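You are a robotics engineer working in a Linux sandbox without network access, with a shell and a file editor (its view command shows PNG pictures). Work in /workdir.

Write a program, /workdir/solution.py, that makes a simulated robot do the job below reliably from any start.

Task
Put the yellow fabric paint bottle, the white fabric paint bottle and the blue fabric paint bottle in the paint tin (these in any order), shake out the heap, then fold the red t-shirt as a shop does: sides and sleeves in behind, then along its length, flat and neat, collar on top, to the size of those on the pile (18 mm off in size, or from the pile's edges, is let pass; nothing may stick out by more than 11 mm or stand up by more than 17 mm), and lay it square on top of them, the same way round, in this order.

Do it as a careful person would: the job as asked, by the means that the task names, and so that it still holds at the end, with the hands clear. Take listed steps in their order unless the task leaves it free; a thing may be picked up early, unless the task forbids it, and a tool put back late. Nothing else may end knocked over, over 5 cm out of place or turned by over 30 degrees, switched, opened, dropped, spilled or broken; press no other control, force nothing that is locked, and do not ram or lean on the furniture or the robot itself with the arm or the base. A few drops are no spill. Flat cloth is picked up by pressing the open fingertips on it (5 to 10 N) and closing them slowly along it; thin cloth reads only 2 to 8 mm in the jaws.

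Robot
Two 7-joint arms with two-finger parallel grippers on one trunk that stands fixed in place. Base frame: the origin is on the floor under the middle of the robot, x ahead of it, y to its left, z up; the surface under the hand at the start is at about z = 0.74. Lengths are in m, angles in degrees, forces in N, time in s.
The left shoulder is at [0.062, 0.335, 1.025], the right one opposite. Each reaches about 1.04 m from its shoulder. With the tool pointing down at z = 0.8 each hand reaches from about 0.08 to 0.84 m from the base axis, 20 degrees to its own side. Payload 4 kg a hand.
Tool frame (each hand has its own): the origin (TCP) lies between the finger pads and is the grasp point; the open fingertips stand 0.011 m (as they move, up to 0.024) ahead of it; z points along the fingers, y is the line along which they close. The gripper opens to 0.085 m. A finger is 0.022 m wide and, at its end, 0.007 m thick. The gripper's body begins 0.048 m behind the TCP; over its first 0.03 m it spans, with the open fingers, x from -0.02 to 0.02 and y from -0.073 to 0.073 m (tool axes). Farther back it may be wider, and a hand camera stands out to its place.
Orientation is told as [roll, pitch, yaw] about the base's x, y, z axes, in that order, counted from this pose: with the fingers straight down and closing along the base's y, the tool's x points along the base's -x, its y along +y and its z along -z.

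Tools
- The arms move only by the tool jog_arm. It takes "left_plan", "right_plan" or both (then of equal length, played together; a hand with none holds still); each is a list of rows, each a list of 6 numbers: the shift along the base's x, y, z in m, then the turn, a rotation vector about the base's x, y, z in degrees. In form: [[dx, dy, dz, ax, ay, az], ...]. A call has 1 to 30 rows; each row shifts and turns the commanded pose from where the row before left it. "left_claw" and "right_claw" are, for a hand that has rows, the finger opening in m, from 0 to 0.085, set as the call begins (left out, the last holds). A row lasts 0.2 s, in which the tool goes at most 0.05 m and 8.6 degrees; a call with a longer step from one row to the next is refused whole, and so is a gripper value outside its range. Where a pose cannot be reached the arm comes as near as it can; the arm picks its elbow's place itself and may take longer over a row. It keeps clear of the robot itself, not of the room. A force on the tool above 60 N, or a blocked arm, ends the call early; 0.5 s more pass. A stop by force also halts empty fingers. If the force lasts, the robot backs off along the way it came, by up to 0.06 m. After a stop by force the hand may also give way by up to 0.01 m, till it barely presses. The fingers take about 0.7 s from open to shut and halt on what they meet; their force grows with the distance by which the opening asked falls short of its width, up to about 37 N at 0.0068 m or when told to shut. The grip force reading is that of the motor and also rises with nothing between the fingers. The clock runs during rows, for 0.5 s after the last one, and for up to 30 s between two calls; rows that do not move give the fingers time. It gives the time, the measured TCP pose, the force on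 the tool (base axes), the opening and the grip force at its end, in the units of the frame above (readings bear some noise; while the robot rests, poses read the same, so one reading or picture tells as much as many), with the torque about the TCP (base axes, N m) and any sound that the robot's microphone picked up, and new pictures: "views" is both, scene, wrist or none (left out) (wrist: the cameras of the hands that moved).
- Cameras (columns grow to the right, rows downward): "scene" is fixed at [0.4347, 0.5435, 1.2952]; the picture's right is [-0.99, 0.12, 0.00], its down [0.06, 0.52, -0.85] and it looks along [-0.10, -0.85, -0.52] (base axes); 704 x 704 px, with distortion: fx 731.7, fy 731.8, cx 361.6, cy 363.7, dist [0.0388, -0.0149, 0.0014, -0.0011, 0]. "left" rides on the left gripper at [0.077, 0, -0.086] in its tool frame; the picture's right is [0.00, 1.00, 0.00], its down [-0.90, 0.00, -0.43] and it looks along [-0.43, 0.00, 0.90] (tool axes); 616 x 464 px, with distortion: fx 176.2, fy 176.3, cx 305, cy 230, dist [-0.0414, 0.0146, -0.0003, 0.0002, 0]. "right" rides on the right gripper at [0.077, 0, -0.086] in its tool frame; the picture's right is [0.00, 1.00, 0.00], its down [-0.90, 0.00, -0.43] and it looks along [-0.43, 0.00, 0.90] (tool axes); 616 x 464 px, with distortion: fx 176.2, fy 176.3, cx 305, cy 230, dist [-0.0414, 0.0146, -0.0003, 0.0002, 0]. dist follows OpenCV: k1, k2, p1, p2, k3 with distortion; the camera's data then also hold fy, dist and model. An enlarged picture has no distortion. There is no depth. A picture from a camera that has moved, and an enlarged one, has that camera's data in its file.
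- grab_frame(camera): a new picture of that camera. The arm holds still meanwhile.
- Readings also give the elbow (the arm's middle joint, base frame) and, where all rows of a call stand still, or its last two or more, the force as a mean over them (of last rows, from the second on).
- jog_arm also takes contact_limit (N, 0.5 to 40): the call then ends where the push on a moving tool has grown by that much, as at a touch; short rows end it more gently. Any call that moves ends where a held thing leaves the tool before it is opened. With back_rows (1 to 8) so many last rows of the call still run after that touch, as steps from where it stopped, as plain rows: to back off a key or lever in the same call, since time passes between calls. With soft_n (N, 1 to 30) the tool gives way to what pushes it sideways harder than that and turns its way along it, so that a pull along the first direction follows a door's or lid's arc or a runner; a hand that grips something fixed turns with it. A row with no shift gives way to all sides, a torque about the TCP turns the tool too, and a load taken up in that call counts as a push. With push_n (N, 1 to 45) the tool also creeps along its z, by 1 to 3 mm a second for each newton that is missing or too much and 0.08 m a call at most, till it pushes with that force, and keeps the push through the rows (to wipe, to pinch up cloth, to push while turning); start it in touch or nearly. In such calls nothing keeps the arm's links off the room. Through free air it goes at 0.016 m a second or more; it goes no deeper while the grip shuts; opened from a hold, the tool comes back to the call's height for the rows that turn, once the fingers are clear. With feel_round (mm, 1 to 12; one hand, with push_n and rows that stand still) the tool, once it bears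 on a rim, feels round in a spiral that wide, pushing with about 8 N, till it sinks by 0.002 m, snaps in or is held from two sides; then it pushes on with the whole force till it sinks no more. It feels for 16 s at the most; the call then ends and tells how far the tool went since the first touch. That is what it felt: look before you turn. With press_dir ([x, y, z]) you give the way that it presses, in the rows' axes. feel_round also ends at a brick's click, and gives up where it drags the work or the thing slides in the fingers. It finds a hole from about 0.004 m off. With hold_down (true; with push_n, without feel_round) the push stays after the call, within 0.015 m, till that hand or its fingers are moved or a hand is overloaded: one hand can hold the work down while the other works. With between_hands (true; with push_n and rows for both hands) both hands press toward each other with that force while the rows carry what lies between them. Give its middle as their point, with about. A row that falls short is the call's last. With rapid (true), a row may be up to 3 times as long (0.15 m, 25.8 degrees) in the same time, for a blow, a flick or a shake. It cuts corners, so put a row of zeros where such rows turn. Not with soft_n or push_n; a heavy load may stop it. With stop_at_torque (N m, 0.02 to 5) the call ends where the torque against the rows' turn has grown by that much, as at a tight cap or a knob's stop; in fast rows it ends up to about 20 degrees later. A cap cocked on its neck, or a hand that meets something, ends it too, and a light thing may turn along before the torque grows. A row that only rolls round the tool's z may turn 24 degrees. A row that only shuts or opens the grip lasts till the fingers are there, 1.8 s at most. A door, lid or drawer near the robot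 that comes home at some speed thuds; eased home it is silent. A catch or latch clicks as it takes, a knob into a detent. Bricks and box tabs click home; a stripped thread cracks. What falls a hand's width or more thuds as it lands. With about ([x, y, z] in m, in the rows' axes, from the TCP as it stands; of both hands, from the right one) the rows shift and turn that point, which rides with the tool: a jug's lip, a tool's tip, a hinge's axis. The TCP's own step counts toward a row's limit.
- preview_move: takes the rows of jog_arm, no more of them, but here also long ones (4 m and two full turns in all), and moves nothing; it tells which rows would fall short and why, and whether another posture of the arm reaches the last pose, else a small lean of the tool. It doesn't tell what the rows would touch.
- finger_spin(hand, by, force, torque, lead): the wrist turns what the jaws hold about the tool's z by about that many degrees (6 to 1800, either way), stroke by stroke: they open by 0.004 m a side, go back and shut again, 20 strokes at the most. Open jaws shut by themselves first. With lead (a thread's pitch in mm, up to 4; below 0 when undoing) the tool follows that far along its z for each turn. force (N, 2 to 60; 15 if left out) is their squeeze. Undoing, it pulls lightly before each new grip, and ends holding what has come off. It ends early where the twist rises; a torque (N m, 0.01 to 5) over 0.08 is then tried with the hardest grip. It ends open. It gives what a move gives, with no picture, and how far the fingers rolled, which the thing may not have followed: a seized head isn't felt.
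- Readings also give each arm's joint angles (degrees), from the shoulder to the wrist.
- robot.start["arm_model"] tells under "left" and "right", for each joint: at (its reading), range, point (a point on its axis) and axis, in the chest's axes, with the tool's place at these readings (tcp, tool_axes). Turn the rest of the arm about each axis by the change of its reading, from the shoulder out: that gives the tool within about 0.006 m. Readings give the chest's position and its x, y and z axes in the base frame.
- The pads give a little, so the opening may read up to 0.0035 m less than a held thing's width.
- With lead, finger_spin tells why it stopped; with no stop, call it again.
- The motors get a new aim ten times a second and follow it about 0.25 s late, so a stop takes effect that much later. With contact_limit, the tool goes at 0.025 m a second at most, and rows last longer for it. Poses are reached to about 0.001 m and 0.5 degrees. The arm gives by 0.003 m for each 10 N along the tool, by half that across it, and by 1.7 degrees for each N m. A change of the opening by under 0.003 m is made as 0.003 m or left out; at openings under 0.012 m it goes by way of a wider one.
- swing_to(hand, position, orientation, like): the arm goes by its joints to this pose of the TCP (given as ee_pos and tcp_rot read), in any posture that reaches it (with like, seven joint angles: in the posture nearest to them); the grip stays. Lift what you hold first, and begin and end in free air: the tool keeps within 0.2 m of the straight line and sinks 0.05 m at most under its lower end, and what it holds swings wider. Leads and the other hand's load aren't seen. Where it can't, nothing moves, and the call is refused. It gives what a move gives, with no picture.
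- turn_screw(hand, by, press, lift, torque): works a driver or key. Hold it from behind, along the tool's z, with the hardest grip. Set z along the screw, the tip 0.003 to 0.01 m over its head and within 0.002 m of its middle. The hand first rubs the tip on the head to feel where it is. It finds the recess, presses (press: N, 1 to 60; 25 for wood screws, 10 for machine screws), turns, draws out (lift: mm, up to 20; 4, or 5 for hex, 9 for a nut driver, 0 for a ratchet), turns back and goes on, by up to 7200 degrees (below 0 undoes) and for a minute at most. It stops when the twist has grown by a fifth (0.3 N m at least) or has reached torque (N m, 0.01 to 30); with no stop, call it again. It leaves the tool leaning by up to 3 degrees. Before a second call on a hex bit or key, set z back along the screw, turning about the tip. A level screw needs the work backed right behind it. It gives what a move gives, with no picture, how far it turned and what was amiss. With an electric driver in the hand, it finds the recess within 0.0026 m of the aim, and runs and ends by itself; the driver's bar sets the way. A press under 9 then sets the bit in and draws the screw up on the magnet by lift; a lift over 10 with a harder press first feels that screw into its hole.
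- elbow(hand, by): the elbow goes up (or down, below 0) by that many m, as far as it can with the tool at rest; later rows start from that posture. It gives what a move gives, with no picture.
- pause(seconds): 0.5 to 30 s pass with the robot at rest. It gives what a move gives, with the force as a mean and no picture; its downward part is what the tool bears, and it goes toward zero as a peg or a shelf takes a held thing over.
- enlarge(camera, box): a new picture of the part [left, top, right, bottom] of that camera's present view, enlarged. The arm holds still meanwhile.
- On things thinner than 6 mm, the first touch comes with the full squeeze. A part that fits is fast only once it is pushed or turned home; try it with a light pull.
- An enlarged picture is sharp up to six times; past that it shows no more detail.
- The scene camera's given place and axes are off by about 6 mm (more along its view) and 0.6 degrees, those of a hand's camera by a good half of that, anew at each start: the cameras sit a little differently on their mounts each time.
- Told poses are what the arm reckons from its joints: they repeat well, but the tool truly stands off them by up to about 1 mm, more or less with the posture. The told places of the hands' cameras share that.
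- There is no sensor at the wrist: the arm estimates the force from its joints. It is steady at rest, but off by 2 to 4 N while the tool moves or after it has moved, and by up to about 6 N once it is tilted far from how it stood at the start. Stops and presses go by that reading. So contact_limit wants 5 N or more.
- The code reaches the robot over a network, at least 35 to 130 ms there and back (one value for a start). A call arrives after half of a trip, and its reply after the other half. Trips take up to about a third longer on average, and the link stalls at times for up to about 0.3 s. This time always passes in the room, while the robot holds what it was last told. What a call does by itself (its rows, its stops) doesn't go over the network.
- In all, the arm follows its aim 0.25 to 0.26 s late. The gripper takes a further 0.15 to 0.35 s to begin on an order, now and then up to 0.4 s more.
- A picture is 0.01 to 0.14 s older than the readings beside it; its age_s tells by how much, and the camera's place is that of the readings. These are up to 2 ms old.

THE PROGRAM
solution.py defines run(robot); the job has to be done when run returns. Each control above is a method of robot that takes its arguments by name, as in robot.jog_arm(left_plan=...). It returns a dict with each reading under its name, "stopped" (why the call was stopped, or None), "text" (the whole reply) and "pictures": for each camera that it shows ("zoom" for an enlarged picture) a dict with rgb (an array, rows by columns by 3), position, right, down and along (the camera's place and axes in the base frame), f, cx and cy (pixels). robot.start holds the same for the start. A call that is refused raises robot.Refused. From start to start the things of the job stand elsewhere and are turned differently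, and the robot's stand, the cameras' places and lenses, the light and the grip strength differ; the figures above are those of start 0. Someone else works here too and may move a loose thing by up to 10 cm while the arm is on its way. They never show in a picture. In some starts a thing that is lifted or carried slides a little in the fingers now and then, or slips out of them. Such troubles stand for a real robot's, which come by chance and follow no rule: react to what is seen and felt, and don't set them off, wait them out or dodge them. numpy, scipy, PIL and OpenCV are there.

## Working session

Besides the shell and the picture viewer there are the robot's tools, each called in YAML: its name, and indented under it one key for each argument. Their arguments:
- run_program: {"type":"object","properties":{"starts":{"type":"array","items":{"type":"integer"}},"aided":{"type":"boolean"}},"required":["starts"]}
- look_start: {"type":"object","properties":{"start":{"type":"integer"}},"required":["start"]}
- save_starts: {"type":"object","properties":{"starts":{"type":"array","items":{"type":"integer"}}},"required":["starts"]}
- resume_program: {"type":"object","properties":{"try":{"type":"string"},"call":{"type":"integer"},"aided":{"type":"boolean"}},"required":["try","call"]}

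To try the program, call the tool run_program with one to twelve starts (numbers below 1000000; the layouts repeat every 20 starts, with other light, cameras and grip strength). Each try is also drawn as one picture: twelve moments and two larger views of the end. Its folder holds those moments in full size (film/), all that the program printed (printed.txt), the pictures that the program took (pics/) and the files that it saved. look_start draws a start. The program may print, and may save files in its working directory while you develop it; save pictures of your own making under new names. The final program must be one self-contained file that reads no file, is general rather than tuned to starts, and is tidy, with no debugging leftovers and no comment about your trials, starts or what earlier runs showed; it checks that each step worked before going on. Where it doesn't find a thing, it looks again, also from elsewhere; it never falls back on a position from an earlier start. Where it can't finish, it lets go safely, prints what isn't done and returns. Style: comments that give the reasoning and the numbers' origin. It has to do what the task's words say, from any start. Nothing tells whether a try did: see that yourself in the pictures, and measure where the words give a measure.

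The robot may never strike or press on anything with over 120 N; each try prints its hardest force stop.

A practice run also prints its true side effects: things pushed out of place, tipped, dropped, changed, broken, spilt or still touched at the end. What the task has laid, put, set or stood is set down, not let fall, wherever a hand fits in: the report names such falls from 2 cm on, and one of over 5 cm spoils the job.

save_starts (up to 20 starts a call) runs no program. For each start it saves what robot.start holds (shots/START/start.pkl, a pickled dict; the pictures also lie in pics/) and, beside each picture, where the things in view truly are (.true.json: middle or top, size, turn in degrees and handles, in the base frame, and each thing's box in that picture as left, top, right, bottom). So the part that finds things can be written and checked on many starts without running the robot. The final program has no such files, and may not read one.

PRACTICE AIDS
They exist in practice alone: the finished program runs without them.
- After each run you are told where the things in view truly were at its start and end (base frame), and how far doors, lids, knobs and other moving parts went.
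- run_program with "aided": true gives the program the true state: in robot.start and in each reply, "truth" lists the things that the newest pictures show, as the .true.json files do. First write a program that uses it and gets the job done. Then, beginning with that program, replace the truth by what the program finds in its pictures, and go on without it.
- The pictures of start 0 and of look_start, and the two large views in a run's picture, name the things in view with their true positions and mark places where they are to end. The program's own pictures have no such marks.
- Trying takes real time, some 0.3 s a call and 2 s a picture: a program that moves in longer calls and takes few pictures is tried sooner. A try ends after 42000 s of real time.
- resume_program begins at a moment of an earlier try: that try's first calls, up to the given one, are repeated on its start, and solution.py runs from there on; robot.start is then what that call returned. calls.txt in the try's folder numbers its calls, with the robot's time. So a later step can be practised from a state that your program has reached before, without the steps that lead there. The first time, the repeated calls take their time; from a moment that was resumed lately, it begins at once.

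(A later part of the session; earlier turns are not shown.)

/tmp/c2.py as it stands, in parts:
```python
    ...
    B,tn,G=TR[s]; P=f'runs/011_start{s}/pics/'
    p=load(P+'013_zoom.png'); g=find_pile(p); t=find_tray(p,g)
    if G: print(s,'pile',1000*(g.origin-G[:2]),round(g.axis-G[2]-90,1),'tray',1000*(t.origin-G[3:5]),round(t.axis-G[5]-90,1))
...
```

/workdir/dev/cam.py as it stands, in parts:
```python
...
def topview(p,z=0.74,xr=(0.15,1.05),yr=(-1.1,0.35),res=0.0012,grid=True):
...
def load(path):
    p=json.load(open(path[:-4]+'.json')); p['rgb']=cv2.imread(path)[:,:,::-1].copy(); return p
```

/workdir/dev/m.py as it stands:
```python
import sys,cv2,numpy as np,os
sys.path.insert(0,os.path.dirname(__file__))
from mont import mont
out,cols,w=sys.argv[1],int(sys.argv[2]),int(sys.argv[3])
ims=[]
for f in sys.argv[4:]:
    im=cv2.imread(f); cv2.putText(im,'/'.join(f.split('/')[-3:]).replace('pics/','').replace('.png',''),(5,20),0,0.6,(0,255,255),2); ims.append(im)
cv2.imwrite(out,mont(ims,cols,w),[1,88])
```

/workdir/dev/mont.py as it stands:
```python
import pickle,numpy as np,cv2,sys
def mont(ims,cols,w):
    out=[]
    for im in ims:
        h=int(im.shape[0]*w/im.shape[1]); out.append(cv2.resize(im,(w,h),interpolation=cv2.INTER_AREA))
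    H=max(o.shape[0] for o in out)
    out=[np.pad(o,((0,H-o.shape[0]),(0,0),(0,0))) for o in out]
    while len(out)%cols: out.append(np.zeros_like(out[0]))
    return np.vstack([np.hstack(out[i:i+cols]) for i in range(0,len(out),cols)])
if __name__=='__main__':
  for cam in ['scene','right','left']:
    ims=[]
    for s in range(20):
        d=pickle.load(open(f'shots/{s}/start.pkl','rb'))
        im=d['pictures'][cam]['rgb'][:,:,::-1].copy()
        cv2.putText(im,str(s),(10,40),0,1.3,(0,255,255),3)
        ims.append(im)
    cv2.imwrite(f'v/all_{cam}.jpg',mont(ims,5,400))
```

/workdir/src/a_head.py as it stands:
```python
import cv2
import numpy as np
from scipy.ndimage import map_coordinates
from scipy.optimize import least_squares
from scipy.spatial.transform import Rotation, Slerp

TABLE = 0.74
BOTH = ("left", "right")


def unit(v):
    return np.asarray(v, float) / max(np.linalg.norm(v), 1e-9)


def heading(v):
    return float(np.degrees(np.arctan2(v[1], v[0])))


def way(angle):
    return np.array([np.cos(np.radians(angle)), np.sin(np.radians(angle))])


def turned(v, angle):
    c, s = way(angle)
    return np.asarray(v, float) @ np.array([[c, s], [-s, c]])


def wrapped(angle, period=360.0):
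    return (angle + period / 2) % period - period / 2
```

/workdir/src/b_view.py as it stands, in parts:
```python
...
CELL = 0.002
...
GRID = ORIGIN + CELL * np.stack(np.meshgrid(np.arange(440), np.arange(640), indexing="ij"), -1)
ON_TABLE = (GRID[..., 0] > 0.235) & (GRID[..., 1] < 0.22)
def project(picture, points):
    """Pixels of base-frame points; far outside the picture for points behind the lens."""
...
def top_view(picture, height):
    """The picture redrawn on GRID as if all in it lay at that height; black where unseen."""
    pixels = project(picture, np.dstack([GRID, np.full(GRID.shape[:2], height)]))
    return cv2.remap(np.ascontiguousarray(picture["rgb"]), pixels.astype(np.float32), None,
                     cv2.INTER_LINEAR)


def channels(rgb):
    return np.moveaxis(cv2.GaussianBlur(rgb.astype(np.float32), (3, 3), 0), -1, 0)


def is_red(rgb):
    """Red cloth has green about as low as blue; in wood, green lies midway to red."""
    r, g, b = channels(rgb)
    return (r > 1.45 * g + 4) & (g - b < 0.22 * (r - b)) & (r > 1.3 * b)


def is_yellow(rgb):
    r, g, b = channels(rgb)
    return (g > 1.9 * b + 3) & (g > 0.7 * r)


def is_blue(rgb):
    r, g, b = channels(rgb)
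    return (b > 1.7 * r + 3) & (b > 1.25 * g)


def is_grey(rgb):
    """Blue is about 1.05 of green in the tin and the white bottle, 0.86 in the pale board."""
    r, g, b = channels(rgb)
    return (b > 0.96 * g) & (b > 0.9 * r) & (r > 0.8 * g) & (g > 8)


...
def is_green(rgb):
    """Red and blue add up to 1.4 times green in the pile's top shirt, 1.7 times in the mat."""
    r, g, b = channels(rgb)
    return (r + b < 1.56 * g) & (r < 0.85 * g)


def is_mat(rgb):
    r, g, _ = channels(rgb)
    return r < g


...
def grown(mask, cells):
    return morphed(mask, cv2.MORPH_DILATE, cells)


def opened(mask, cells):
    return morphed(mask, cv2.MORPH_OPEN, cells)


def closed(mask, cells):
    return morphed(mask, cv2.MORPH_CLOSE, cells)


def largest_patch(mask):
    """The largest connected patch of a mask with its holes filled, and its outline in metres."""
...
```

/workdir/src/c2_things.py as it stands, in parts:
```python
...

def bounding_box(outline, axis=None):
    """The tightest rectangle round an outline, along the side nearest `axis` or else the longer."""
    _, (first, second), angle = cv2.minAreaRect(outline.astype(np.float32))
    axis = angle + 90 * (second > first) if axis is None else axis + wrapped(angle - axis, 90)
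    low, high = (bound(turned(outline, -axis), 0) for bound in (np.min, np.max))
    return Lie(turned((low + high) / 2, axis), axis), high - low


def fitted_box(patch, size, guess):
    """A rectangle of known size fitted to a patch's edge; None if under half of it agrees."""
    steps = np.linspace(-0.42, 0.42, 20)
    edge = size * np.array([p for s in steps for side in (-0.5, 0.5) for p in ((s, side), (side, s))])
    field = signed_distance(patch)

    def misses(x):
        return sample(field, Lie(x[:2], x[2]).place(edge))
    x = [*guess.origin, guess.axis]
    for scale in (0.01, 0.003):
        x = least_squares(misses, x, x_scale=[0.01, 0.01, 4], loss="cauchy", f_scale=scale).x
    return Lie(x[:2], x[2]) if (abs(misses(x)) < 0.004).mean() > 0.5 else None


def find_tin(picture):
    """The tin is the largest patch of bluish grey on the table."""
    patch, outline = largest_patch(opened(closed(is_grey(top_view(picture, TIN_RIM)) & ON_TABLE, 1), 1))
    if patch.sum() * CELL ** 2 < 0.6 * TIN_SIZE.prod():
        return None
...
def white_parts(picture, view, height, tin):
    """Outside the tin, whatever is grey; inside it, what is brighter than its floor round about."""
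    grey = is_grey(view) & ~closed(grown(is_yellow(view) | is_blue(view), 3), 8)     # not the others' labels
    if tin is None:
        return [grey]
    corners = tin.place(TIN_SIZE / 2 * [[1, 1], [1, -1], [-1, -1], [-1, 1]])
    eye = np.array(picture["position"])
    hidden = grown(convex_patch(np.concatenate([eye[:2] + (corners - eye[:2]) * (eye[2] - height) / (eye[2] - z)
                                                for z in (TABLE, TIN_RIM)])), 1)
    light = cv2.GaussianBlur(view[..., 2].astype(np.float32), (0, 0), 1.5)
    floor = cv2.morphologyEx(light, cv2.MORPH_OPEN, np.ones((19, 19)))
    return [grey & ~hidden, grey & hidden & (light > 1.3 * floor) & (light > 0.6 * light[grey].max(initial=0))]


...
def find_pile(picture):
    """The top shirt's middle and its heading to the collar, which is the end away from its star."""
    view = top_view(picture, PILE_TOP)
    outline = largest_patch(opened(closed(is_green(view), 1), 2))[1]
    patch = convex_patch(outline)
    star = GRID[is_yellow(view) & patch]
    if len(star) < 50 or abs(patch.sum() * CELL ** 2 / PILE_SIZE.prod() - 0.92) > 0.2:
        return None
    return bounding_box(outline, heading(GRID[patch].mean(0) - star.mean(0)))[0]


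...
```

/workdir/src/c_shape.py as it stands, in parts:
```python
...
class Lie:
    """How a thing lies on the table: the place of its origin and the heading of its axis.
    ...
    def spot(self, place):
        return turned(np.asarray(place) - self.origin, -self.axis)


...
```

```bash
cd /workdir; python3 - <<'E'
s=open('/workdir/src/c2_things.py').read()
a=s.index('def bounding_box'); b=s.index('def fitted_box')
s=s[:a]+'''def bounding_box(outline, axis=None):
    """The rectangle round an outline along that axis, or else along the tightest one's long side."""
    if axis is None:
        _, (first, second), angle = cv2.minAreaRect(outline.astype(np.float32))
        axis = angle + 90 * (second > first)
    low, high = (bound(turned(outline, -axis), 0) for bound in (np.min, np.max))
    return Lie(turned((low + high) / 2, axis), axis), high - low + CELL


def sides(outline, lie, along):
    """How far left (first row) and right (second row) an outline reaches at places along a lie's axis."""
    spots = lie.spot(outline)
    return np.array([[bound(spots[abs(spots[:, 0] - v) < 0.006, 1], default=0) for v in along]
                     for bound in (max, min)])


def squared_box(outline, axis):
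    """The rectangle round a folded shirt whose axis runs midway between the shirt's two sides."""
    for _ in range(3):
        box, size = bounding_box(outline, axis)
        along = np.linspace(-0.36, 0.36, 13) * size[0]
        axis += np.degrees(np.arctan(np.polyfit(along, sides(outline, box, along).mean(0), 1)[0]))
    return bounding_box(outline, axis)


'''+s[b:]
s=s.replace("return bounding_box(outline, heading(GRID","return squared_box(outline, heading(GRID")
s+='''

def remounted(picture, error):
    """The picture with its camera shifted (m) and turned (rad) by `error`, in the camera's own axes."""
    axes = np.array([picture[k] for k in ("right", "down", "along")])
    right, down, along = Rotation.from_rotvec(error[3:]).as_matrix().T @ axes
    return dict(picture, position=picture["position"] + error[:3] @ axes, right=right, down=down, along=along)


def mount_error(pictures):
    """How a hand's camera sits on its mount: the error that makes the mat the same square in all views."""
    edges = []
    for picture in pictures:
        view = top_view(picture, TABLE)
        outline = largest_patch(opened(is_mat(view), 3))[1]
        pixels = project(picture, np.c_[outline, np.full(len(outline), TABLE)])[::3]
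        edges.append(np.c_[(pixels - [picture["cx"], picture["cy"]]) / picture["f"], np.ones(len(pixels))])
    box, size = bounding_box(outline)
    spread = np.repeat([0.0035, np.radians(0.35)], 3)               # the cameras' stated tolerance

    def misses(x):
        mat, off = Lie(x[6:8], x[8]), [x[:6] / spread * 0.003]
        for picture, edge in zip(pictures, edges):
            eye = remounted(picture, x[:6])
            rays = edge @ [eye["right"], eye["down"], eye["along"]]
            places = eye["position"][:2] + rays[:, :2] * (TABLE - eye["position"][2]) / rays[:, 2:]
            off.append(abs(mat.spot(places)).max(1) - x[9] / 2)
        return np.concatenate(off)
    x = np.r_[np.zeros(6), box.origin, box.axis, size.mean()]
    for scale in (0.004, 0.001):
        x = least_squares(misses, x, x_scale=[*spread, 0.003, 0.003, 0.5, 0.003], loss="cauchy", f_scale=scale).x
    MAT.append(x[6:])
    return x[:6] if (abs(x[:6]) < 4 * spread).all() else np.zeros(6)
MAT=[]
'''
open('/workdir/src/c2_things.py','w').write(s)
s=open('/tmp/c2.py').read().replace("p=load(P+'013_zoom.png'); g","import glob; Z=sorted(glob.glob(P+'*zoom.png')); t0=time.time(); e=mount_error([load(z) for z in Z[:3]]); print('ERR',1000*e[:3],np.degrees(e[3:])*10,MAT[-1].round(4).tolist(),time.time()-t0); p=remounted(load(Z[3]),e); g"); open('/tmp/c2.py','w').write(s)
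E
python3 /tmp/c2.py
```

```text
ERR [0. 0. 0.] [0. 0. 0.] [0.5173, -0.3296, 71.4923, 0.0009] 0.2696511745452881
  pile in tray [-2.5 -2.1] 1.0
    016 tin [2.2 0. ] 0.2 [2.9 1.1] 0.026 [1.1 0.9] 0.030 [2.9 0.8] 0.030 0.15
    018 tin [ 2.6 -0.3] 0.4 [3. 0.] 0.028 [ 2.1 -1.7] 0.030 [ 4.9 -2.1] 0.030 0.17
    040 tin [ 1.9 -0. ] 0.2 [39.9  0.1] 0.026 [-0.9  8.2] 0.040 [-42.6   0.2] 0.030 0.15
ERR [0. 0. 0.] [0. 0. 0.] [0.5128, -0.3315, 72.116, 0.0027] 0.16355299949645996
1 pile [-0.5  0.9] 0.0 tray [-0.3  2.9] 0.0
  pile in tray [-4.1 -1.8] 1.0
    016 tin [-0.7 -0.9] -0.2 [-0.4 -1. ] 0.028 [-1.9 -0.6] 0.030 [-1.  -0.5] 0.028 0.14
    018 tin [ 0. -1.] -0.2 [-0.1 -1.2] 0.028 [-1.2 -1.8] 0.032 [ 0.3 -1.8] 0.030 0.14
    040 tin [-0.6 -0.9] -0.5 [40.6  0.9] 0.032 [1.8 3.4] 0.034 [-39.9  -1.9] 0.032 0.14
ERR [0. 0. 0.] [0. 0. 0.] [0.5156, -0.3309, -174.8356, 0.0012] 1.7833902835845947
6 pile [-4.  -6.5] 0.9 tray [-5.3 -4.9] -0.2
  pile in tray [-2.6 -1.7] 1.1
    016 tin [2.4 1.7] -0.5 [-1.1  0.4] 0.026 [-2.7  2.2] 0.028 [-3.2  0.8] 0.028 0.15
    018 tin [2.4 5. ] -0.6 [-1.1  3.3] 0.028 [-2.5  3.7] 0.030 [-2.9  2.8] 0.028 0.15
    040 tin [2.4 1.8] -0.7 [39.1  1. ] 0.024 [-0.3  5.9] 0.038 [-40.4   0.4] 0.028 0.15
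ERR [0. 0. 0.] [0. 0. 0.] [0.5084, -0.3352, 90.2651, 0.0685] 0.1428225040435791
8 pile [ 2.2 -4.8] 0.7 tray [ 2.1 -3.9] 0.6
  pile in tray [-3.9 -1. ] 1.1
    016 tin [1.2 1.4] -0.2 [0.7 1.8] 0.026 [-0.9  2.2] 0.030 [-0.2  1.3] 0.028 0.15
    018 tin [1.  1.8] -0.3 [0.1 1.9] 0.026 [-0.9  1.7] 0.032 [0.3 1.1] 0.030 0.14
    040 tin [1.2 1.2] -0.6 [41.  -0.8] 0.030 [-0.6  4.5] 0.036 [-41.9  -2. ] 0.032 0.14
ERR [-0.9  2.8  0.6] [-5.8  2.2  0.4] [0.4691, -0.3501, 90.2071, 0.4161] 0.13972735404968262
  pile in tray [-3.5 -0.3] 0.9
    016 tin [1.1 0.3] 0.3 [-1.  -1.6] 0.026 [-2.2  0.2] 0.030 [-2.9 -0.9] 0.026 0.15
    018 tin [0.9 1.6] -0.0 [-1.1  0.6] 0.028 [-2.2  0. ] 0.036 [-2.  -0.8] 0.030 0.15
    040 tin [1.4 0.1] 0.4 [38.5 -1.5] 0.026 [115.7 101.6] 0.026 [-41.2  -0.4] 0.036 0.15
ERR [ 5.8 -0.6  0.2] [-2.9 -2.  -0.3] [0.4693, -0.3508, 89.98, 0.4172] 0.1241157054901123
  pile in tray [-3.9 -1.4] 1.3
    016 tin [-0.3 -1.3] 0.3 [-0.7  0. ] 0.026 [-2.1  0.2] 0.030 [-2.1 -0.1] 0.028 0.14
    018 tin [-0.4  0.3] 0.1 [-1.6  0.9] 0.028 [-1.9  0.8] 0.032 [-2.   0.6] 0.028 0.15
    040 tin [-0.4 -1.3] 0.3 [42.1 -1.6] 0.026 [-1.9  5.4] 0.038 [-41.    0.5] 0.034 0.15
```

```bash
cd /workdir; python3 - <<'E'
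s=open('/workdir/src/b_view.py').read()
s=s.replace('''    r, g, _ = channels(rgb)
    return r < g
''','''    r, g, b = channels(rgb)
    return (r < g) & (b < 1.03 * g) & ON_TABLE & ~grown(opened(is_green(rgb), 4), 4)
''')
open('/workdir/src/b_view.py','w').write(s)
s=open('/workdir/src/c2_things.py').read()
s=s.replace('''    grey = is_grey(view) & ~closed(grown(is_yellow(view) | is_blue(view), 3), 8)     # not the others' labels
''','''    light = cv2.GaussianBlur(view[..., 2].astype(np.float32), (0, 0), 1.5)
    labels = closed(grown(is_yellow(view) | is_blue(view), 3), 8)
    grey = is_grey(view) & ~labels & (light > np.median(light[(light > 0) & ON_TABLE]))
''').replace('''    light = cv2.GaussianBlur(view[..., 2].astype(np.float32), (0, 0), 1.5)
    floor''','    floor')
s=s.replace('''    for scale in (0.004, 0.001):
        x = least_squares(misses, x, x_scale=[*spread, 0.003, 0.003, 0.5, 0.003], loss="cauchy", f_scale=scale).x
    MAT.append(x[6:])
    return x[:6] if (abs(x[:6]) < 4 * spread).all() else np.zeros(6)''','''    limit = np.r_[3 * spread, np.full(4, np.inf)]
    for scale in (0.004, 0.001):
        x = least_squares(misses, x, bounds=(-limit, limit), x_scale=[*spread, 0.003, 0.003, 0.5, 0.003],
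                          loss="cauchy", f_scale=scale).x
    MAT.append(np.r_[x[6:],(abs(misses(x)) < 0.002).mean()])
    return x[:6] if (abs(misses(x)) < 0.002).mean() > 0.6 else np.zeros(6)''')
open('/workdir/src/c2_things.py','w').write(s)
E
python3 /tmp/c2.py | grep -v -E "^    01"
```

```text
ERR [-4.5 -3.6 10.5] [ 1.5  4.2 -0.1] [0.4708, -0.3484, 90.0346, 0.4098, 0.8139] 0.17892217636108398
  pile in tray [-1.7 -1.9] 0.6
    040 tin [ 1.9 -0. ] 0.2 [39.9  0.1] 0.026 [-0.9  8.2] 0.040 [-42.6   0.2] 0.030 0.16
ERR [ 2.4 -4.2 10.5] [-2.   0.3 -0.3] [0.4695, -0.3488, 89.9994, 0.4076, 0.9066] 0.1721796989440918
1 pile [-2.3 -1.2] 0.0 tray [-4.5  2.8] 0.2
  pile in tray [-2.5 -4.4] 0.8
    040 tin [-0.6 -0.9] -0.5 [40.6  0.9] 0.032 [1.8 3.4] 0.034 [-39.9  -1.9] 0.032 0.33
ERR [-5.6 -3.8 10.5] [ 3.2  0.9 -0.2] [0.4707, -0.3489, -180.256, 0.4047, 0.8359] 0.1509397029876709
6 pile [-3.  -1.3] 0.7 tray [-5.2 -1.3] -0.1
  pile in tray [-1.8 -0.1] 0.8
    040 tin [2.4 1.8] -0.7 [39.1  1. ] 0.024 [-0.3  5.9] 0.038 [-40.4   0.4] 0.028 0.15
ERR [ 0.7 -1.2 10.5] [-3.2 -4.6 -0.2] [0.4705, -0.3511, 90.248, 0.4107, 0.8893] 0.2089245319366455
8 pile [-2.  -1.8] 0.7 tray [-4.2 -0.7] 1.0
  pile in tray [-1.8 -1.2] 0.7
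    040 tin [1.2 1.2] -0.6 [41.  -0.8] 0.030 [-0.6  4.5] 0.036 [-41.9  -2. ] 0.032 0.15
ERR [-0.9  2.8  0.6] [-5.8  2.2  0.4] [0.4691, -0.3501, 90.2071, 0.4161, 0.9976] 0.15444111824035645
  pile in tray [-3.5 -0.3] 0.9
    040 tin [1.4 0.1] 0.4 [38.5 -1.5] 0.026 [ 323.9 -233.1] 0.020 [-41.2  -0.4] 0.036 0.16
ERR [ 5.8 -0.6  0.2] [-2.9 -2.  -0.3] [0.4693, -0.3508, 89.98, 0.4172, 0.9976] 0.145982027053833
  pile in tray [-3.9 -1.4] 1.3
    040 tin [-0.4 -1.3] 0.3 [42.1 -1.6] 0.026 [-1.9  5.4] 0.038 [-41.    0.5] 0.034 0.14
```

```bash
cd /workdir; python3 - <<'E'
import sys,cv2,glob; sys.path.insert(0,'dev')
from cam import *; from mont import mont
ims=[]
for f,x,y,z in[('runs/008_start7/pics/086_zoom.png',0.56,0.0,0.76),('runs/011_start0/pics/016_zoom.png',0.55,0.02,0.79)]:
    ims.append(topview(load(f),z,(x-0.08,x+0.08),(y-0.08,y+0.08),0.0004))
im=cv2.imread('shots/0/pics/000_scene.png'); import json
b=[t['box'] for t in json.load(open('shots/0/pics/000_scene.true.json'))['things'] if 'bottle' in t['name']]; b=np.array(b); l,t=b[:,:2].min(0)-10; r,d=b[:,2:].max(0)+10
c=im[max(t,0):d,max(l,0):r]; ims.append(cv2.resize(c,(400,400*c.shape[0]//c.shape[1]),interpolation=cv2.INTER_CUBIC))
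ims[-1]=cv2.copyMakeBorder(ims[-1],0,max(0,400-ims[-1].shape[0]),0,0,0)[:400]
cv2.imwrite('v/c.jpg',mont(ims,3,400))
E
grep -n -B8 -A8 "left the tool" runs/008_start7/log.txt | cut -c1-220 | head -30; cat dev/mock.py | head -120; cat /tmp/t5.py
```

```text
10-9 jog_a t=26.1 real=81   | l [0.361, -0.008, 0.871] F[-1.7, -1.0, -0.6] w0.0456
11-10 jog_a t=27.8 real=86 {'left_claw': 0.06}  | l [0.51, -0.061, 0.789] F[-0.5, -1.8, -0.8] w0.0596
12-11 jog_a t=29.1 real=92 {'left_claw': 0.026}  | l [0.51, -0.061, 0.79] F[-0.7, -1.7, -0.8] w0.0295
13-12 jog_a t=30.7 real=102   | l [0.37, -0.046, 0.79] F[-0.3, -2.1, -1.2] w0.0295
14-13 jog_a t=31.8 real=106 {'left_claw': 0.046}  | l [0.37, -0.046, 0.79] F[-0.6, -1.3, -1.2] w0.0456
15-14 jog_a t=33.0 real=110   | l [0.37, -0.046, 0.87] F[-0.2, 0.3, -2.0] w0.0456
16-15 jog_a t=35.1 real=117 {'left_claw': 0.06}  | l [0.585, -0.008, 0.789] F[0.2, -0.3, -0.8] w0.0608
17-16 jog_a t=36.4 real=122 {'left_claw': 0.026}  | l [0.585, -0.008, 0.789] F[0.1, -0.3, -0.8] w0.0295
18:17 jog_a t=37.7 real=127  stopped in row 4 (left hand): the held thing left the tool; the commanded pose is now the measured one | l [0.482, -0.046, 0.841] F[0.9, -0.6, 0.5] w0.0256
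19-18 jog_a t=38.7 real=130 {'left_claw': 0.046}  | l [0.481, -0.046, 0.841] F[0.0, -0.9, -0.5] w0.0468
20-19 jog_a t=39.8 real=133   | l [0.38, -0.085, 0.871] F[-1.5, -2.5, -1.4] w0.0468
21-20 jog_a t=42.0 real=138   | l [0.5, 0.201, 1.023] F[0.2, -0.2, -0.9] w0.0468
22-21 jog_a t=44.0 real=143 {'right_claw': 0.022}  | r [0.455, -0.538, 0.786] F[-1.0, 1.1, -0.1] w0.022
23-22 jog_a t=45.1 real=145 {'contact_limit': 8}  | r [0.455, -0.537, 0.771] F[-1.0, 0.2, 2.8] w0.022
24-23 jog_a t=46.5 real=151 {'right_claw': 0}  | r [0.455, -0.537, 0.771] F[-1.3, 0.5, 2.2] w0.0048
25-24 jog_a t=49.2 real=166   | r [0.39, -0.737, 0.771] F[-1.0, -2.5, -0.4] w0.0048
26-25 jog_a t=51.1 real=174 {'right_claw': 0.022}  | r [0.39, -0.738, 0.771] F[-0.6, -1.1, -0.9] w0.022
"""Kinematic stand-in for the robot: joint limits, capsule clearances, sim-time count."""
import numpy as np,pickle,copy,sys,json,glob
sys.path.insert(0,'/workdir/dev')
from kin import *
class Refused(Exception): pass
def segd(a,b,c,d):
    t=np.linspace(0,1,12)[:,None]; P=a+(b-a)*t; v=d-c
    s=np.clip((P-c)@v/max(v@v,1e-9),0,1)[:,None]; return np.linalg.norm(P-c-s*v,axis=1).min()
def caps(arm,q):
    t,R,P,A=arm.fk(q); L=lambda *v:t+R@np.array(v)
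    return {'col':(P[1]-[0,0,.28],P[1],.055),'upper':(P[1],P[3],.055),'fore':(P[3],P[5],.05),'wrist':(P[5],L(0,0,-.12),.048),
            'grip':(L(0,-.045,-.06),L(0,.045,-.06),.025),'cam':(L(.077,0,-.095),L(.06,0,-.17),.025),'box':(L(-.05,0,-.105),L(-.05,0,-.14),.02),'tip':(L(0,0,-.04),L(0,0,.01),.013)}
class Mock:
    Refused=Refused
    def __init__(s,start=0,verbose=True):
        s.start=pickle.load(open(f'/workdir/shots/{start}/start.pkl','rb')); s.pics=s.start['pictures']
        s.arm={h:Arm(s.start,h) for h in('left','right')}; s.q={h:a.at.copy() for h,a in s.arm.items()}
        s.w={h:.085 for h in s.arm}; s.t=0; s.n=0; s.truth=[]; s.verbose=verbose; s.issues=[]; s.hook=None
    def reply(s,views=None,hands=()):
        o={'stopped':None,'text':'','clock':round(s.t,1),'pictures':{},'truth':s.truth,'chest position':[0,0,1.025]}
        for h,a in s.arm.items():
            t,R,P,A=a.fk(s.q[h]); o[h+'_ee_pos']=t.round(4).tolist(); o[h+'_tcp_rot']=to_rpy(R).round(1).tolist()
            o[h+'_force']=[0,0,0]; o[h+'_torque']=[0,0,0]; o[h+'_mean force']=[0,0,0]; o[h+'_width']=max(s.w[h],.005); o[h+'_grip_force']=0; o[h+'_joint angles']=np.degrees(s.q[h]).round(1).tolist(); o[h+'_elbow']=P[3].round(3).tolist()
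        for c in (['scene'] if views in('both','scene') else [])+(list(hands) if views in('both','wrist') else []): o['pictures'][c]=s.picture(c)
        return o
    def picture(s,c):
        p=dict(s.pics[c])
        if c!='scene':
            t,R=s.arm[c].fk(s.q[c])[:2]; p.update(position=t+R@[.077,0,-.086],right=R[:,1],down=R@[-.903,0,-.43],along=R@[-.43,0,.903])
        return p
    def clearance(s):
        C={h:caps(a,s.q[h]) for h,a in s.arm.items()}; best=(9,'')
        for n,(a,b,r) in C['left'].items():
            for m,(c,d,u) in C['right'].items(): best=min(best,(segd(a,b,c,d)-r-u,f'L{n}-R{m}'))
        for h in C:
            for n,(a,b,r) in C[h].items():
                if n not in('col','tip'):
                    best=min(best,(min(a[2],b[2])-r-.74+.02,h+n+'-table'),(segd(a,b,np.array([0.02,0,.7]),np.array([0.02,0,1.7]))-r-.03,h+n+'-post'),(1.04-max(a[0],b[0])-r,h+n+'-wall'))
                if n in('wrist','grip','cam'): best=min(best,(segd(a,b,*C[h]['upper'][:2])-r-.055,h+n+'-upper'),(segd(a,b,*C[h]['col'][:2])-r-.055,h+n+'-col'))
        return best
    def jog_arm(s,left_plan=None,right_plan=None,left_claw=None,right_claw=None,views=None,rapid=False,**kw):
        s.n+=1; plans={h:p for h,p in(('left',left_plan),('right',right_plan)) if p is not None}
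        N={len(p) for p in plans.values()}; assert len(N)==1 and 1<=max(N)<=30,N; N=max(N)
        k=3 if rapid else 1; assert not(rapid and kw.get('push_n'))
        for h,c in(('left',left_claw),('right',right_claw)):
            if c is not None: assert h in plans and 0<=c<=.085; s.w[h]=c
        cmd={h:list(s.arm[h].fk(s.q[h])[:2]) for h in plans}; worst=(9,''); err=0; vmax=0
        for i in range(N):
            for h,p in plans.items():
                r=np.array(p[i],float); assert np.linalg.norm(r[:3])<=.05*k+1e-9 and np.linalg.norm(r[3:])<=8.6*k+1e-9,r
                q0=s.q[h]
                for _ in range(2*k):
                    cmd[h]=[cmd[h][0]+r[:3]/2/k,Rot.from_rotvec(r[3:]/2/k,degrees=True).as_matrix()@cmd[h][1]]
                    s.q[h],e=s.arm[h].ik(s.q[h],*cmd[h],it=12); err=max(err,e)
                vmax=max(vmax,np.degrees(abs(s.q[h]-q0)).max()*5)
            worst=min(worst,s.clearance())
            if s.hook: s.hook(s)
        s.t+=N*.2+.6+(1. if N==1 and (left_claw is not None or right_claw is not None) else 0)
        bad=err>.003 or worst[0]<.02
        if bad: s.issues.append((s.n,round(err,3),worst))
        if s.verbose: print(f"{'!!' if bad else '  '}#{s.n} t={s.t:.1f} rows={N} err={err:.3f} v={vmax:.0f} clr={worst[0]:.3f} {worst[1]}",*[h[0]+str(np.degrees(s.q[h]).round().astype(int).tolist()) for h in plans])
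        return s.reply(views,plans)
    def swing_to(s,hand,position,orientation,like=None):
        s.q[hand],e=s.arm[hand].ik(np.radians(like) if like is not None else s.q[hand],np.array(position),rpy(*orientation),it=100); s.t+=3; s.n+=1
        if s.verbose: print('  swing',hand,np.degrees(s.q[hand]).round(),round(e,3))
        return s.reply()
    def elbow(s,hand,by):
        a=s.arm[hand]; q=s.q[hand]; p,R=a.fk(q)[:2]
        for _ in range(12):
            g=q.copy(); g[2]*=0.7; q,e=a.ik(g,p,R)
        s.q[hand]=q; s.t+=2; s.n+=1
        if s.verbose: print('  elbow',hand,np.degrees(q).round())
        return s.reply()
    def pause(s,seconds): s.t+=seconds+.6; s.n+=1; return s.reply()
    def grab_frame(s,camera): s.t+=.1; o=s.reply(); o['pictures'][camera]=s.picture(camera); return o
    def enlarge(s,camera,box): s.t+=.1; o=s.reply(); o['pictures']['zoom']=s.picture(camera); return o
import sys,os; sys.path[:0]=['/workdir','/workdir/dev']; os.chdir('/tmp')
from mock import *; import solution as so, cv2
from cam import load
def poly(P):
    m=np.zeros(so.GRID.shape[:2]+(3,),np.uint8); cv2.fillPoly(m,[np.round((np.array(P)-so.ORIGIN)[:,::-1]/so.CELL).astype(np.int32)],(150,50,50)); return m
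tv=lambda f:so.top_view(load('/workdir/runs/'+f+'_zoom.png'),0.745)
for S in map(int,sys.argv[1:]):
    open('log.txt','w')
    m=Mock(1); th={}
    for f in('1/pics/000_right','0/pics/000_left'):
        for t in json.load(open(f'/workdir/shots/{f}.true.json'))['things']: th[t['name'],'centre' in t,t['centre'][0] if 'bottle' in t['name'] else 0]=t
    m.truth=m.start['truth']=list(th.values())
    L=so.WORK; cut=lambda lo,hi,L=L:poly(L.place(np.clip(so.PATTERN,lo,hi)))
    v=so.VARIANTS[S]
    T=poly(L.place(so.PATTERN)); C=cut([0,-1],[0.36,1],so.Lie(L.place([0.22,-0.04]),15) if v.get('low') else so.Lie((0.35,-0.37),0)); heap=tv('007_start0/pics/038'); tail=tv('007_start0/pics/045'); D2=tv('007_start2/pics/056')
    half=cut([0,-.105],[1,1]); strip=cut([0,-.105],[1,.105]); pk=cut([0,-.105],[.24,.105])
    seq=[heap]*4+[tail,tail,D2,C,T,T]+([poly(so.Lie(L.hem,-5).place(so.PATTERN)),T] if v.get('roll') else [])+([half,strip] if v.get('two') else [T,half,half,strip])+[strip]+[pk]*6
    def view(*a):
        if len(seq)==5: th['folded green t-shirt',True,0].update(centre=[*L.place([0.434,0]),0.777],yaw=105)
        if len(seq)==3: th['folded green t-shirt',True,0].update(centre=[0.43,-0.7,0.777],yaw=-90)
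        return seq.pop(0)
    old=so.top_view; so.top_view=view; print('start',S); so.run(m,S); so.top_view=old
    os.system("grep -v '^[0-9]* [a-z]' log.txt | cut -c1-200")
```

View /workdir/v/c.jpg

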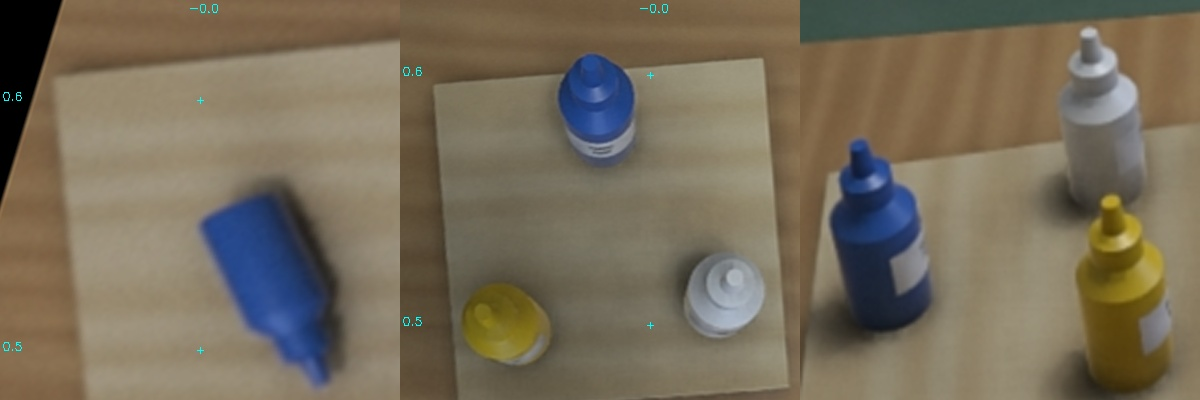

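```bash
cd /workdir; P=runs/011_start15/pics; python3 dev/m.py v/c.jpg 3 530 $P/168_left.png $P/168_right.png $P/169_left.png $P/169_right.png $P/171_left.png $P/190_left.png
```

```text
(no output)
```

View /workdir/v/c.jpg

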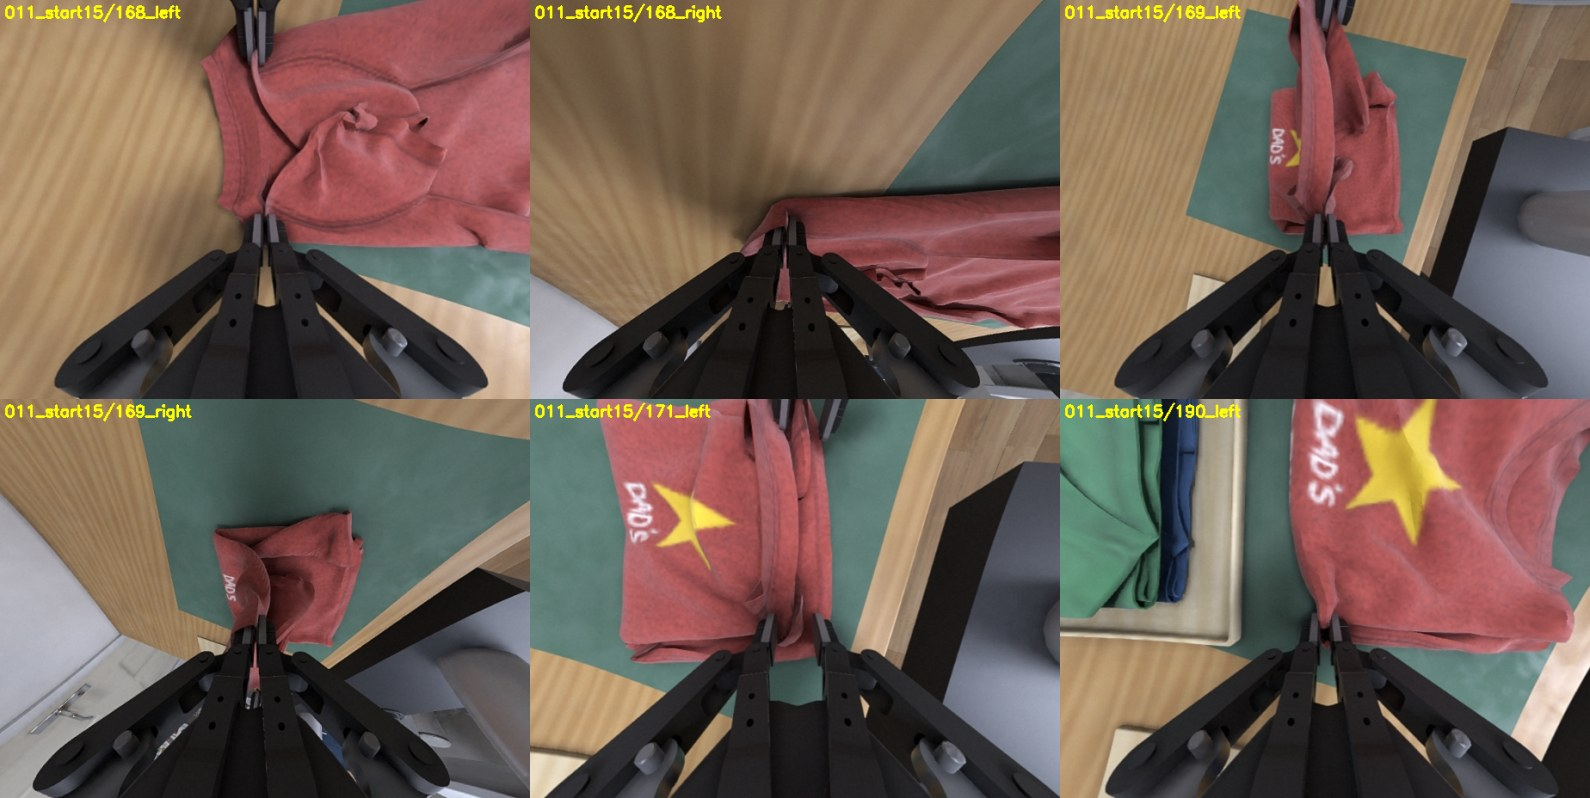

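```bash
cd /workdir; ls; ls src dev runs; cat mk.sh; cat src/a_head.py src/b_view.py
```

```text
dev
mk.sh
pics
runs
shots
solution.py
src
start0
v
dev:
base0.py
base1.py
c_shape_old.py
cam.py
crop.py
dbg.py
ds.py
fit.py
kin.py
m.py
mock.py
mont.py
old_c_shape.py
st.py
tab.py
tv.py
w1.py
w2.py
w3.py
w4.py
w5.py
wr.py

runs:
002_start1
003_start0
004_start0
004_start1
004_start11
004_start13
004_start14
004_start2
004_start3
004_start4
004_start5
004_start6
004_start7
004_start9
005_start0
005_start11
005_start2
005_start5
005_start7
005_start9
006_start0
006_start1
006_start2
006_start3
006_start4
006_start5
007_start0
007_start1
007_start2
007_start3
007_start4
007_start5
008_start0
008_start1
008_start2
008_start5
008_start6
008_start7
009_start6
010_start7
011_start0
011_start1
011_start14
011_start15
011_start6
011_start8

src:
a_head.py
b_view.py
c2_things.py
c_shape.py
d_move.py
#!/bin/bash
cd /workdir; cat src/a_head.py src/b_view.py src/c_shape.py src/d_move.py dev/dbg.py "$@" > solution.py
import cv2
import numpy as np
from scipy.ndimage import map_coordinates
from scipy.optimize import least_squares
from scipy.spatial.transform import Rotation, Slerp

TABLE = 0.74
BOTH = ("left", "right")


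def unit(v):
    return np.asarray(v, float) / max(np.linalg.norm(v), 1e-9)


def heading(v):
    return float(np.degrees(np.arctan2(v[1], v[0])))


def way(angle):
    return np.array([np.cos(np.radians(angle)), np.sin(np.radians(angle))])


def turned(v, angle):
    c, s = way(angle)
    return np.asarray(v, float) @ np.array([[c, s], [-s, c]])


def wrapped(angle, period=360.0):
    return (angle + period / 2) % period - period / 2


# ---------------------------------------------------------------- pictures

CELL = 0.002
ORIGIN = np.array([0.16, -1.02])
GRID = ORIGIN + CELL * np.stack(np.meshgrid(np.arange(440), np.arange(640), indexing="ij"), -1)
ON_TABLE = (GRID[..., 0] > 0.235) & (GRID[..., 1] < 0.22)


def project(picture, points):
    """Pixels of base-frame points; far outside the picture for points behind the lens."""
    rel = np.asarray(points, float) - picture["position"]
    depth = rel @ picture["along"]
    x, y = (rel @ picture[k] / np.maximum(depth, 1e-3) for k in ("right", "down"))
    r2 = x * x + y * y
    if picture.get("dist") is not None and len(picture["dist"]):
        k1, k2, p1, p2, k3 = picture["dist"]
        gain = 1 + k1 * r2 + k2 * r2 ** 2 + k3 * r2 ** 3
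        x, y = (x * gain + 2 * p1 * x * y + p2 * (r2 + 2 * x * x),
                y * gain + p1 * (r2 + 2 * y * y) + 2 * p2 * x * y)
    pixels = np.stack([picture["cx"] + picture["f"] * x,
                       picture["cy"] + (picture.get("fy") or picture["f"]) * y], -1)
    pixels[(depth < 1e-3) | (r2 > 6)] = -1e4
    return pixels


def top_view(picture, height):
    """The picture redrawn on GRID as if all in it lay at that height; black where unseen."""
    pixels = project(picture, np.dstack([GRID, np.full(GRID.shape[:2], height)]))
    return cv2.remap(np.ascontiguousarray(picture["rgb"]), pixels.astype(np.float32), None,
                     cv2.INTER_LINEAR)


def channels(rgb):
    return np.moveaxis(cv2.GaussianBlur(rgb.astype(np.float32), (3, 3), 0), -1, 0)


def is_red(rgb):
    """Red cloth has green about as low as blue; in wood, green lies midway to red."""
    r, g, b = channels(rgb)
    return (r > 1.45 * g + 4) & (g - b < 0.22 * (r - b)) & (r > 1.3 * b)


def is_yellow(rgb):
    r, g, b = channels(rgb)
    return (g > 1.9 * b + 3) & (g > 0.7 * r)


def is_blue(rgb):
    r, g, b = channels(rgb)
    return (b > 1.7 * r + 3) & (b > 1.25 * g)


def is_grey(rgb):
    """Blue is about 1.05 of green in the tin and the white bottle, 0.86 in the pale board."""
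    r, g, b = channels(rgb)
    return (b > 0.96 * g) & (b > 0.9 * r) & (r > 0.8 * g) & (g > 8)


def is_pale(rgb):
    """Blue is 0.8 of red in the tray, 0.57 in the table; the mat has more green than red."""
    r, g, b = channels(rgb)
    return (b > 0.68 * r) & (r > 0.95 * g) & (g > 8)


def is_green(rgb):
    """Red and blue add up to 1.4 times green in the pile's top shirt, 1.7 times in the mat."""
    r, g, b = channels(rgb)
    return (r + b < 1.56 * g) & (r < 0.85 * g)


def is_mat(rgb):
    r, g, b = channels(rgb)
    return (r < g) & (b < 1.03 * g) & ON_TABLE & ~grown(opened(is_green(rgb), 4), 4)


def morphed(mask, operation, cells):
    return cv2.morphologyEx(mask.astype(np.uint8), operation, np.ones((2 * cells + 1, 2 * cells + 1))) > 0


def grown(mask, cells):
    return morphed(mask, cv2.MORPH_DILATE, cells)


def opened(mask, cells):
    return morphed(mask, cv2.MORPH_OPEN, cells)


def closed(mask, cells):
    return morphed(mask, cv2.MORPH_CLOSE, cells)


def largest_patch(mask):
    """The largest connected patch of a mask with its holes filled, and its outline in metres."""
    outlines = cv2.findContours(mask.astype(np.uint8), cv2.RETR_EXTERNAL, cv2.CHAIN_APPROX_NONE)[0]
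    patch = np.zeros(mask.shape, np.uint8)
    if not outlines:
        return patch > 0, np.zeros((0, 2))
    outline = max(outlines, key=cv2.contourArea)
    cv2.drawContours(patch, [outline], -1, 1, -1)
    return patch > 0, ORIGIN + CELL * outline[:, 0, ::-1]


def sample(field, points, origin=ORIGIN):
    cells = (np.asarray(points) - origin) / CELL
    return map_coordinates(field, np.moveaxis(cells, -1, 0).reshape(2, -1), order=1,
                           mode="nearest").reshape(cells.shape[:-1])


def signed_distance(mask):
    """Metres to the mask's edge, negative inside."""
    inside, outside = (cv2.distanceTransform(m.astype(np.uint8), cv2.DIST_L2, 5) for m in (mask, ~mask))
    return CELL * np.where(mask, 0.5 - inside, outside - 0.5)
```

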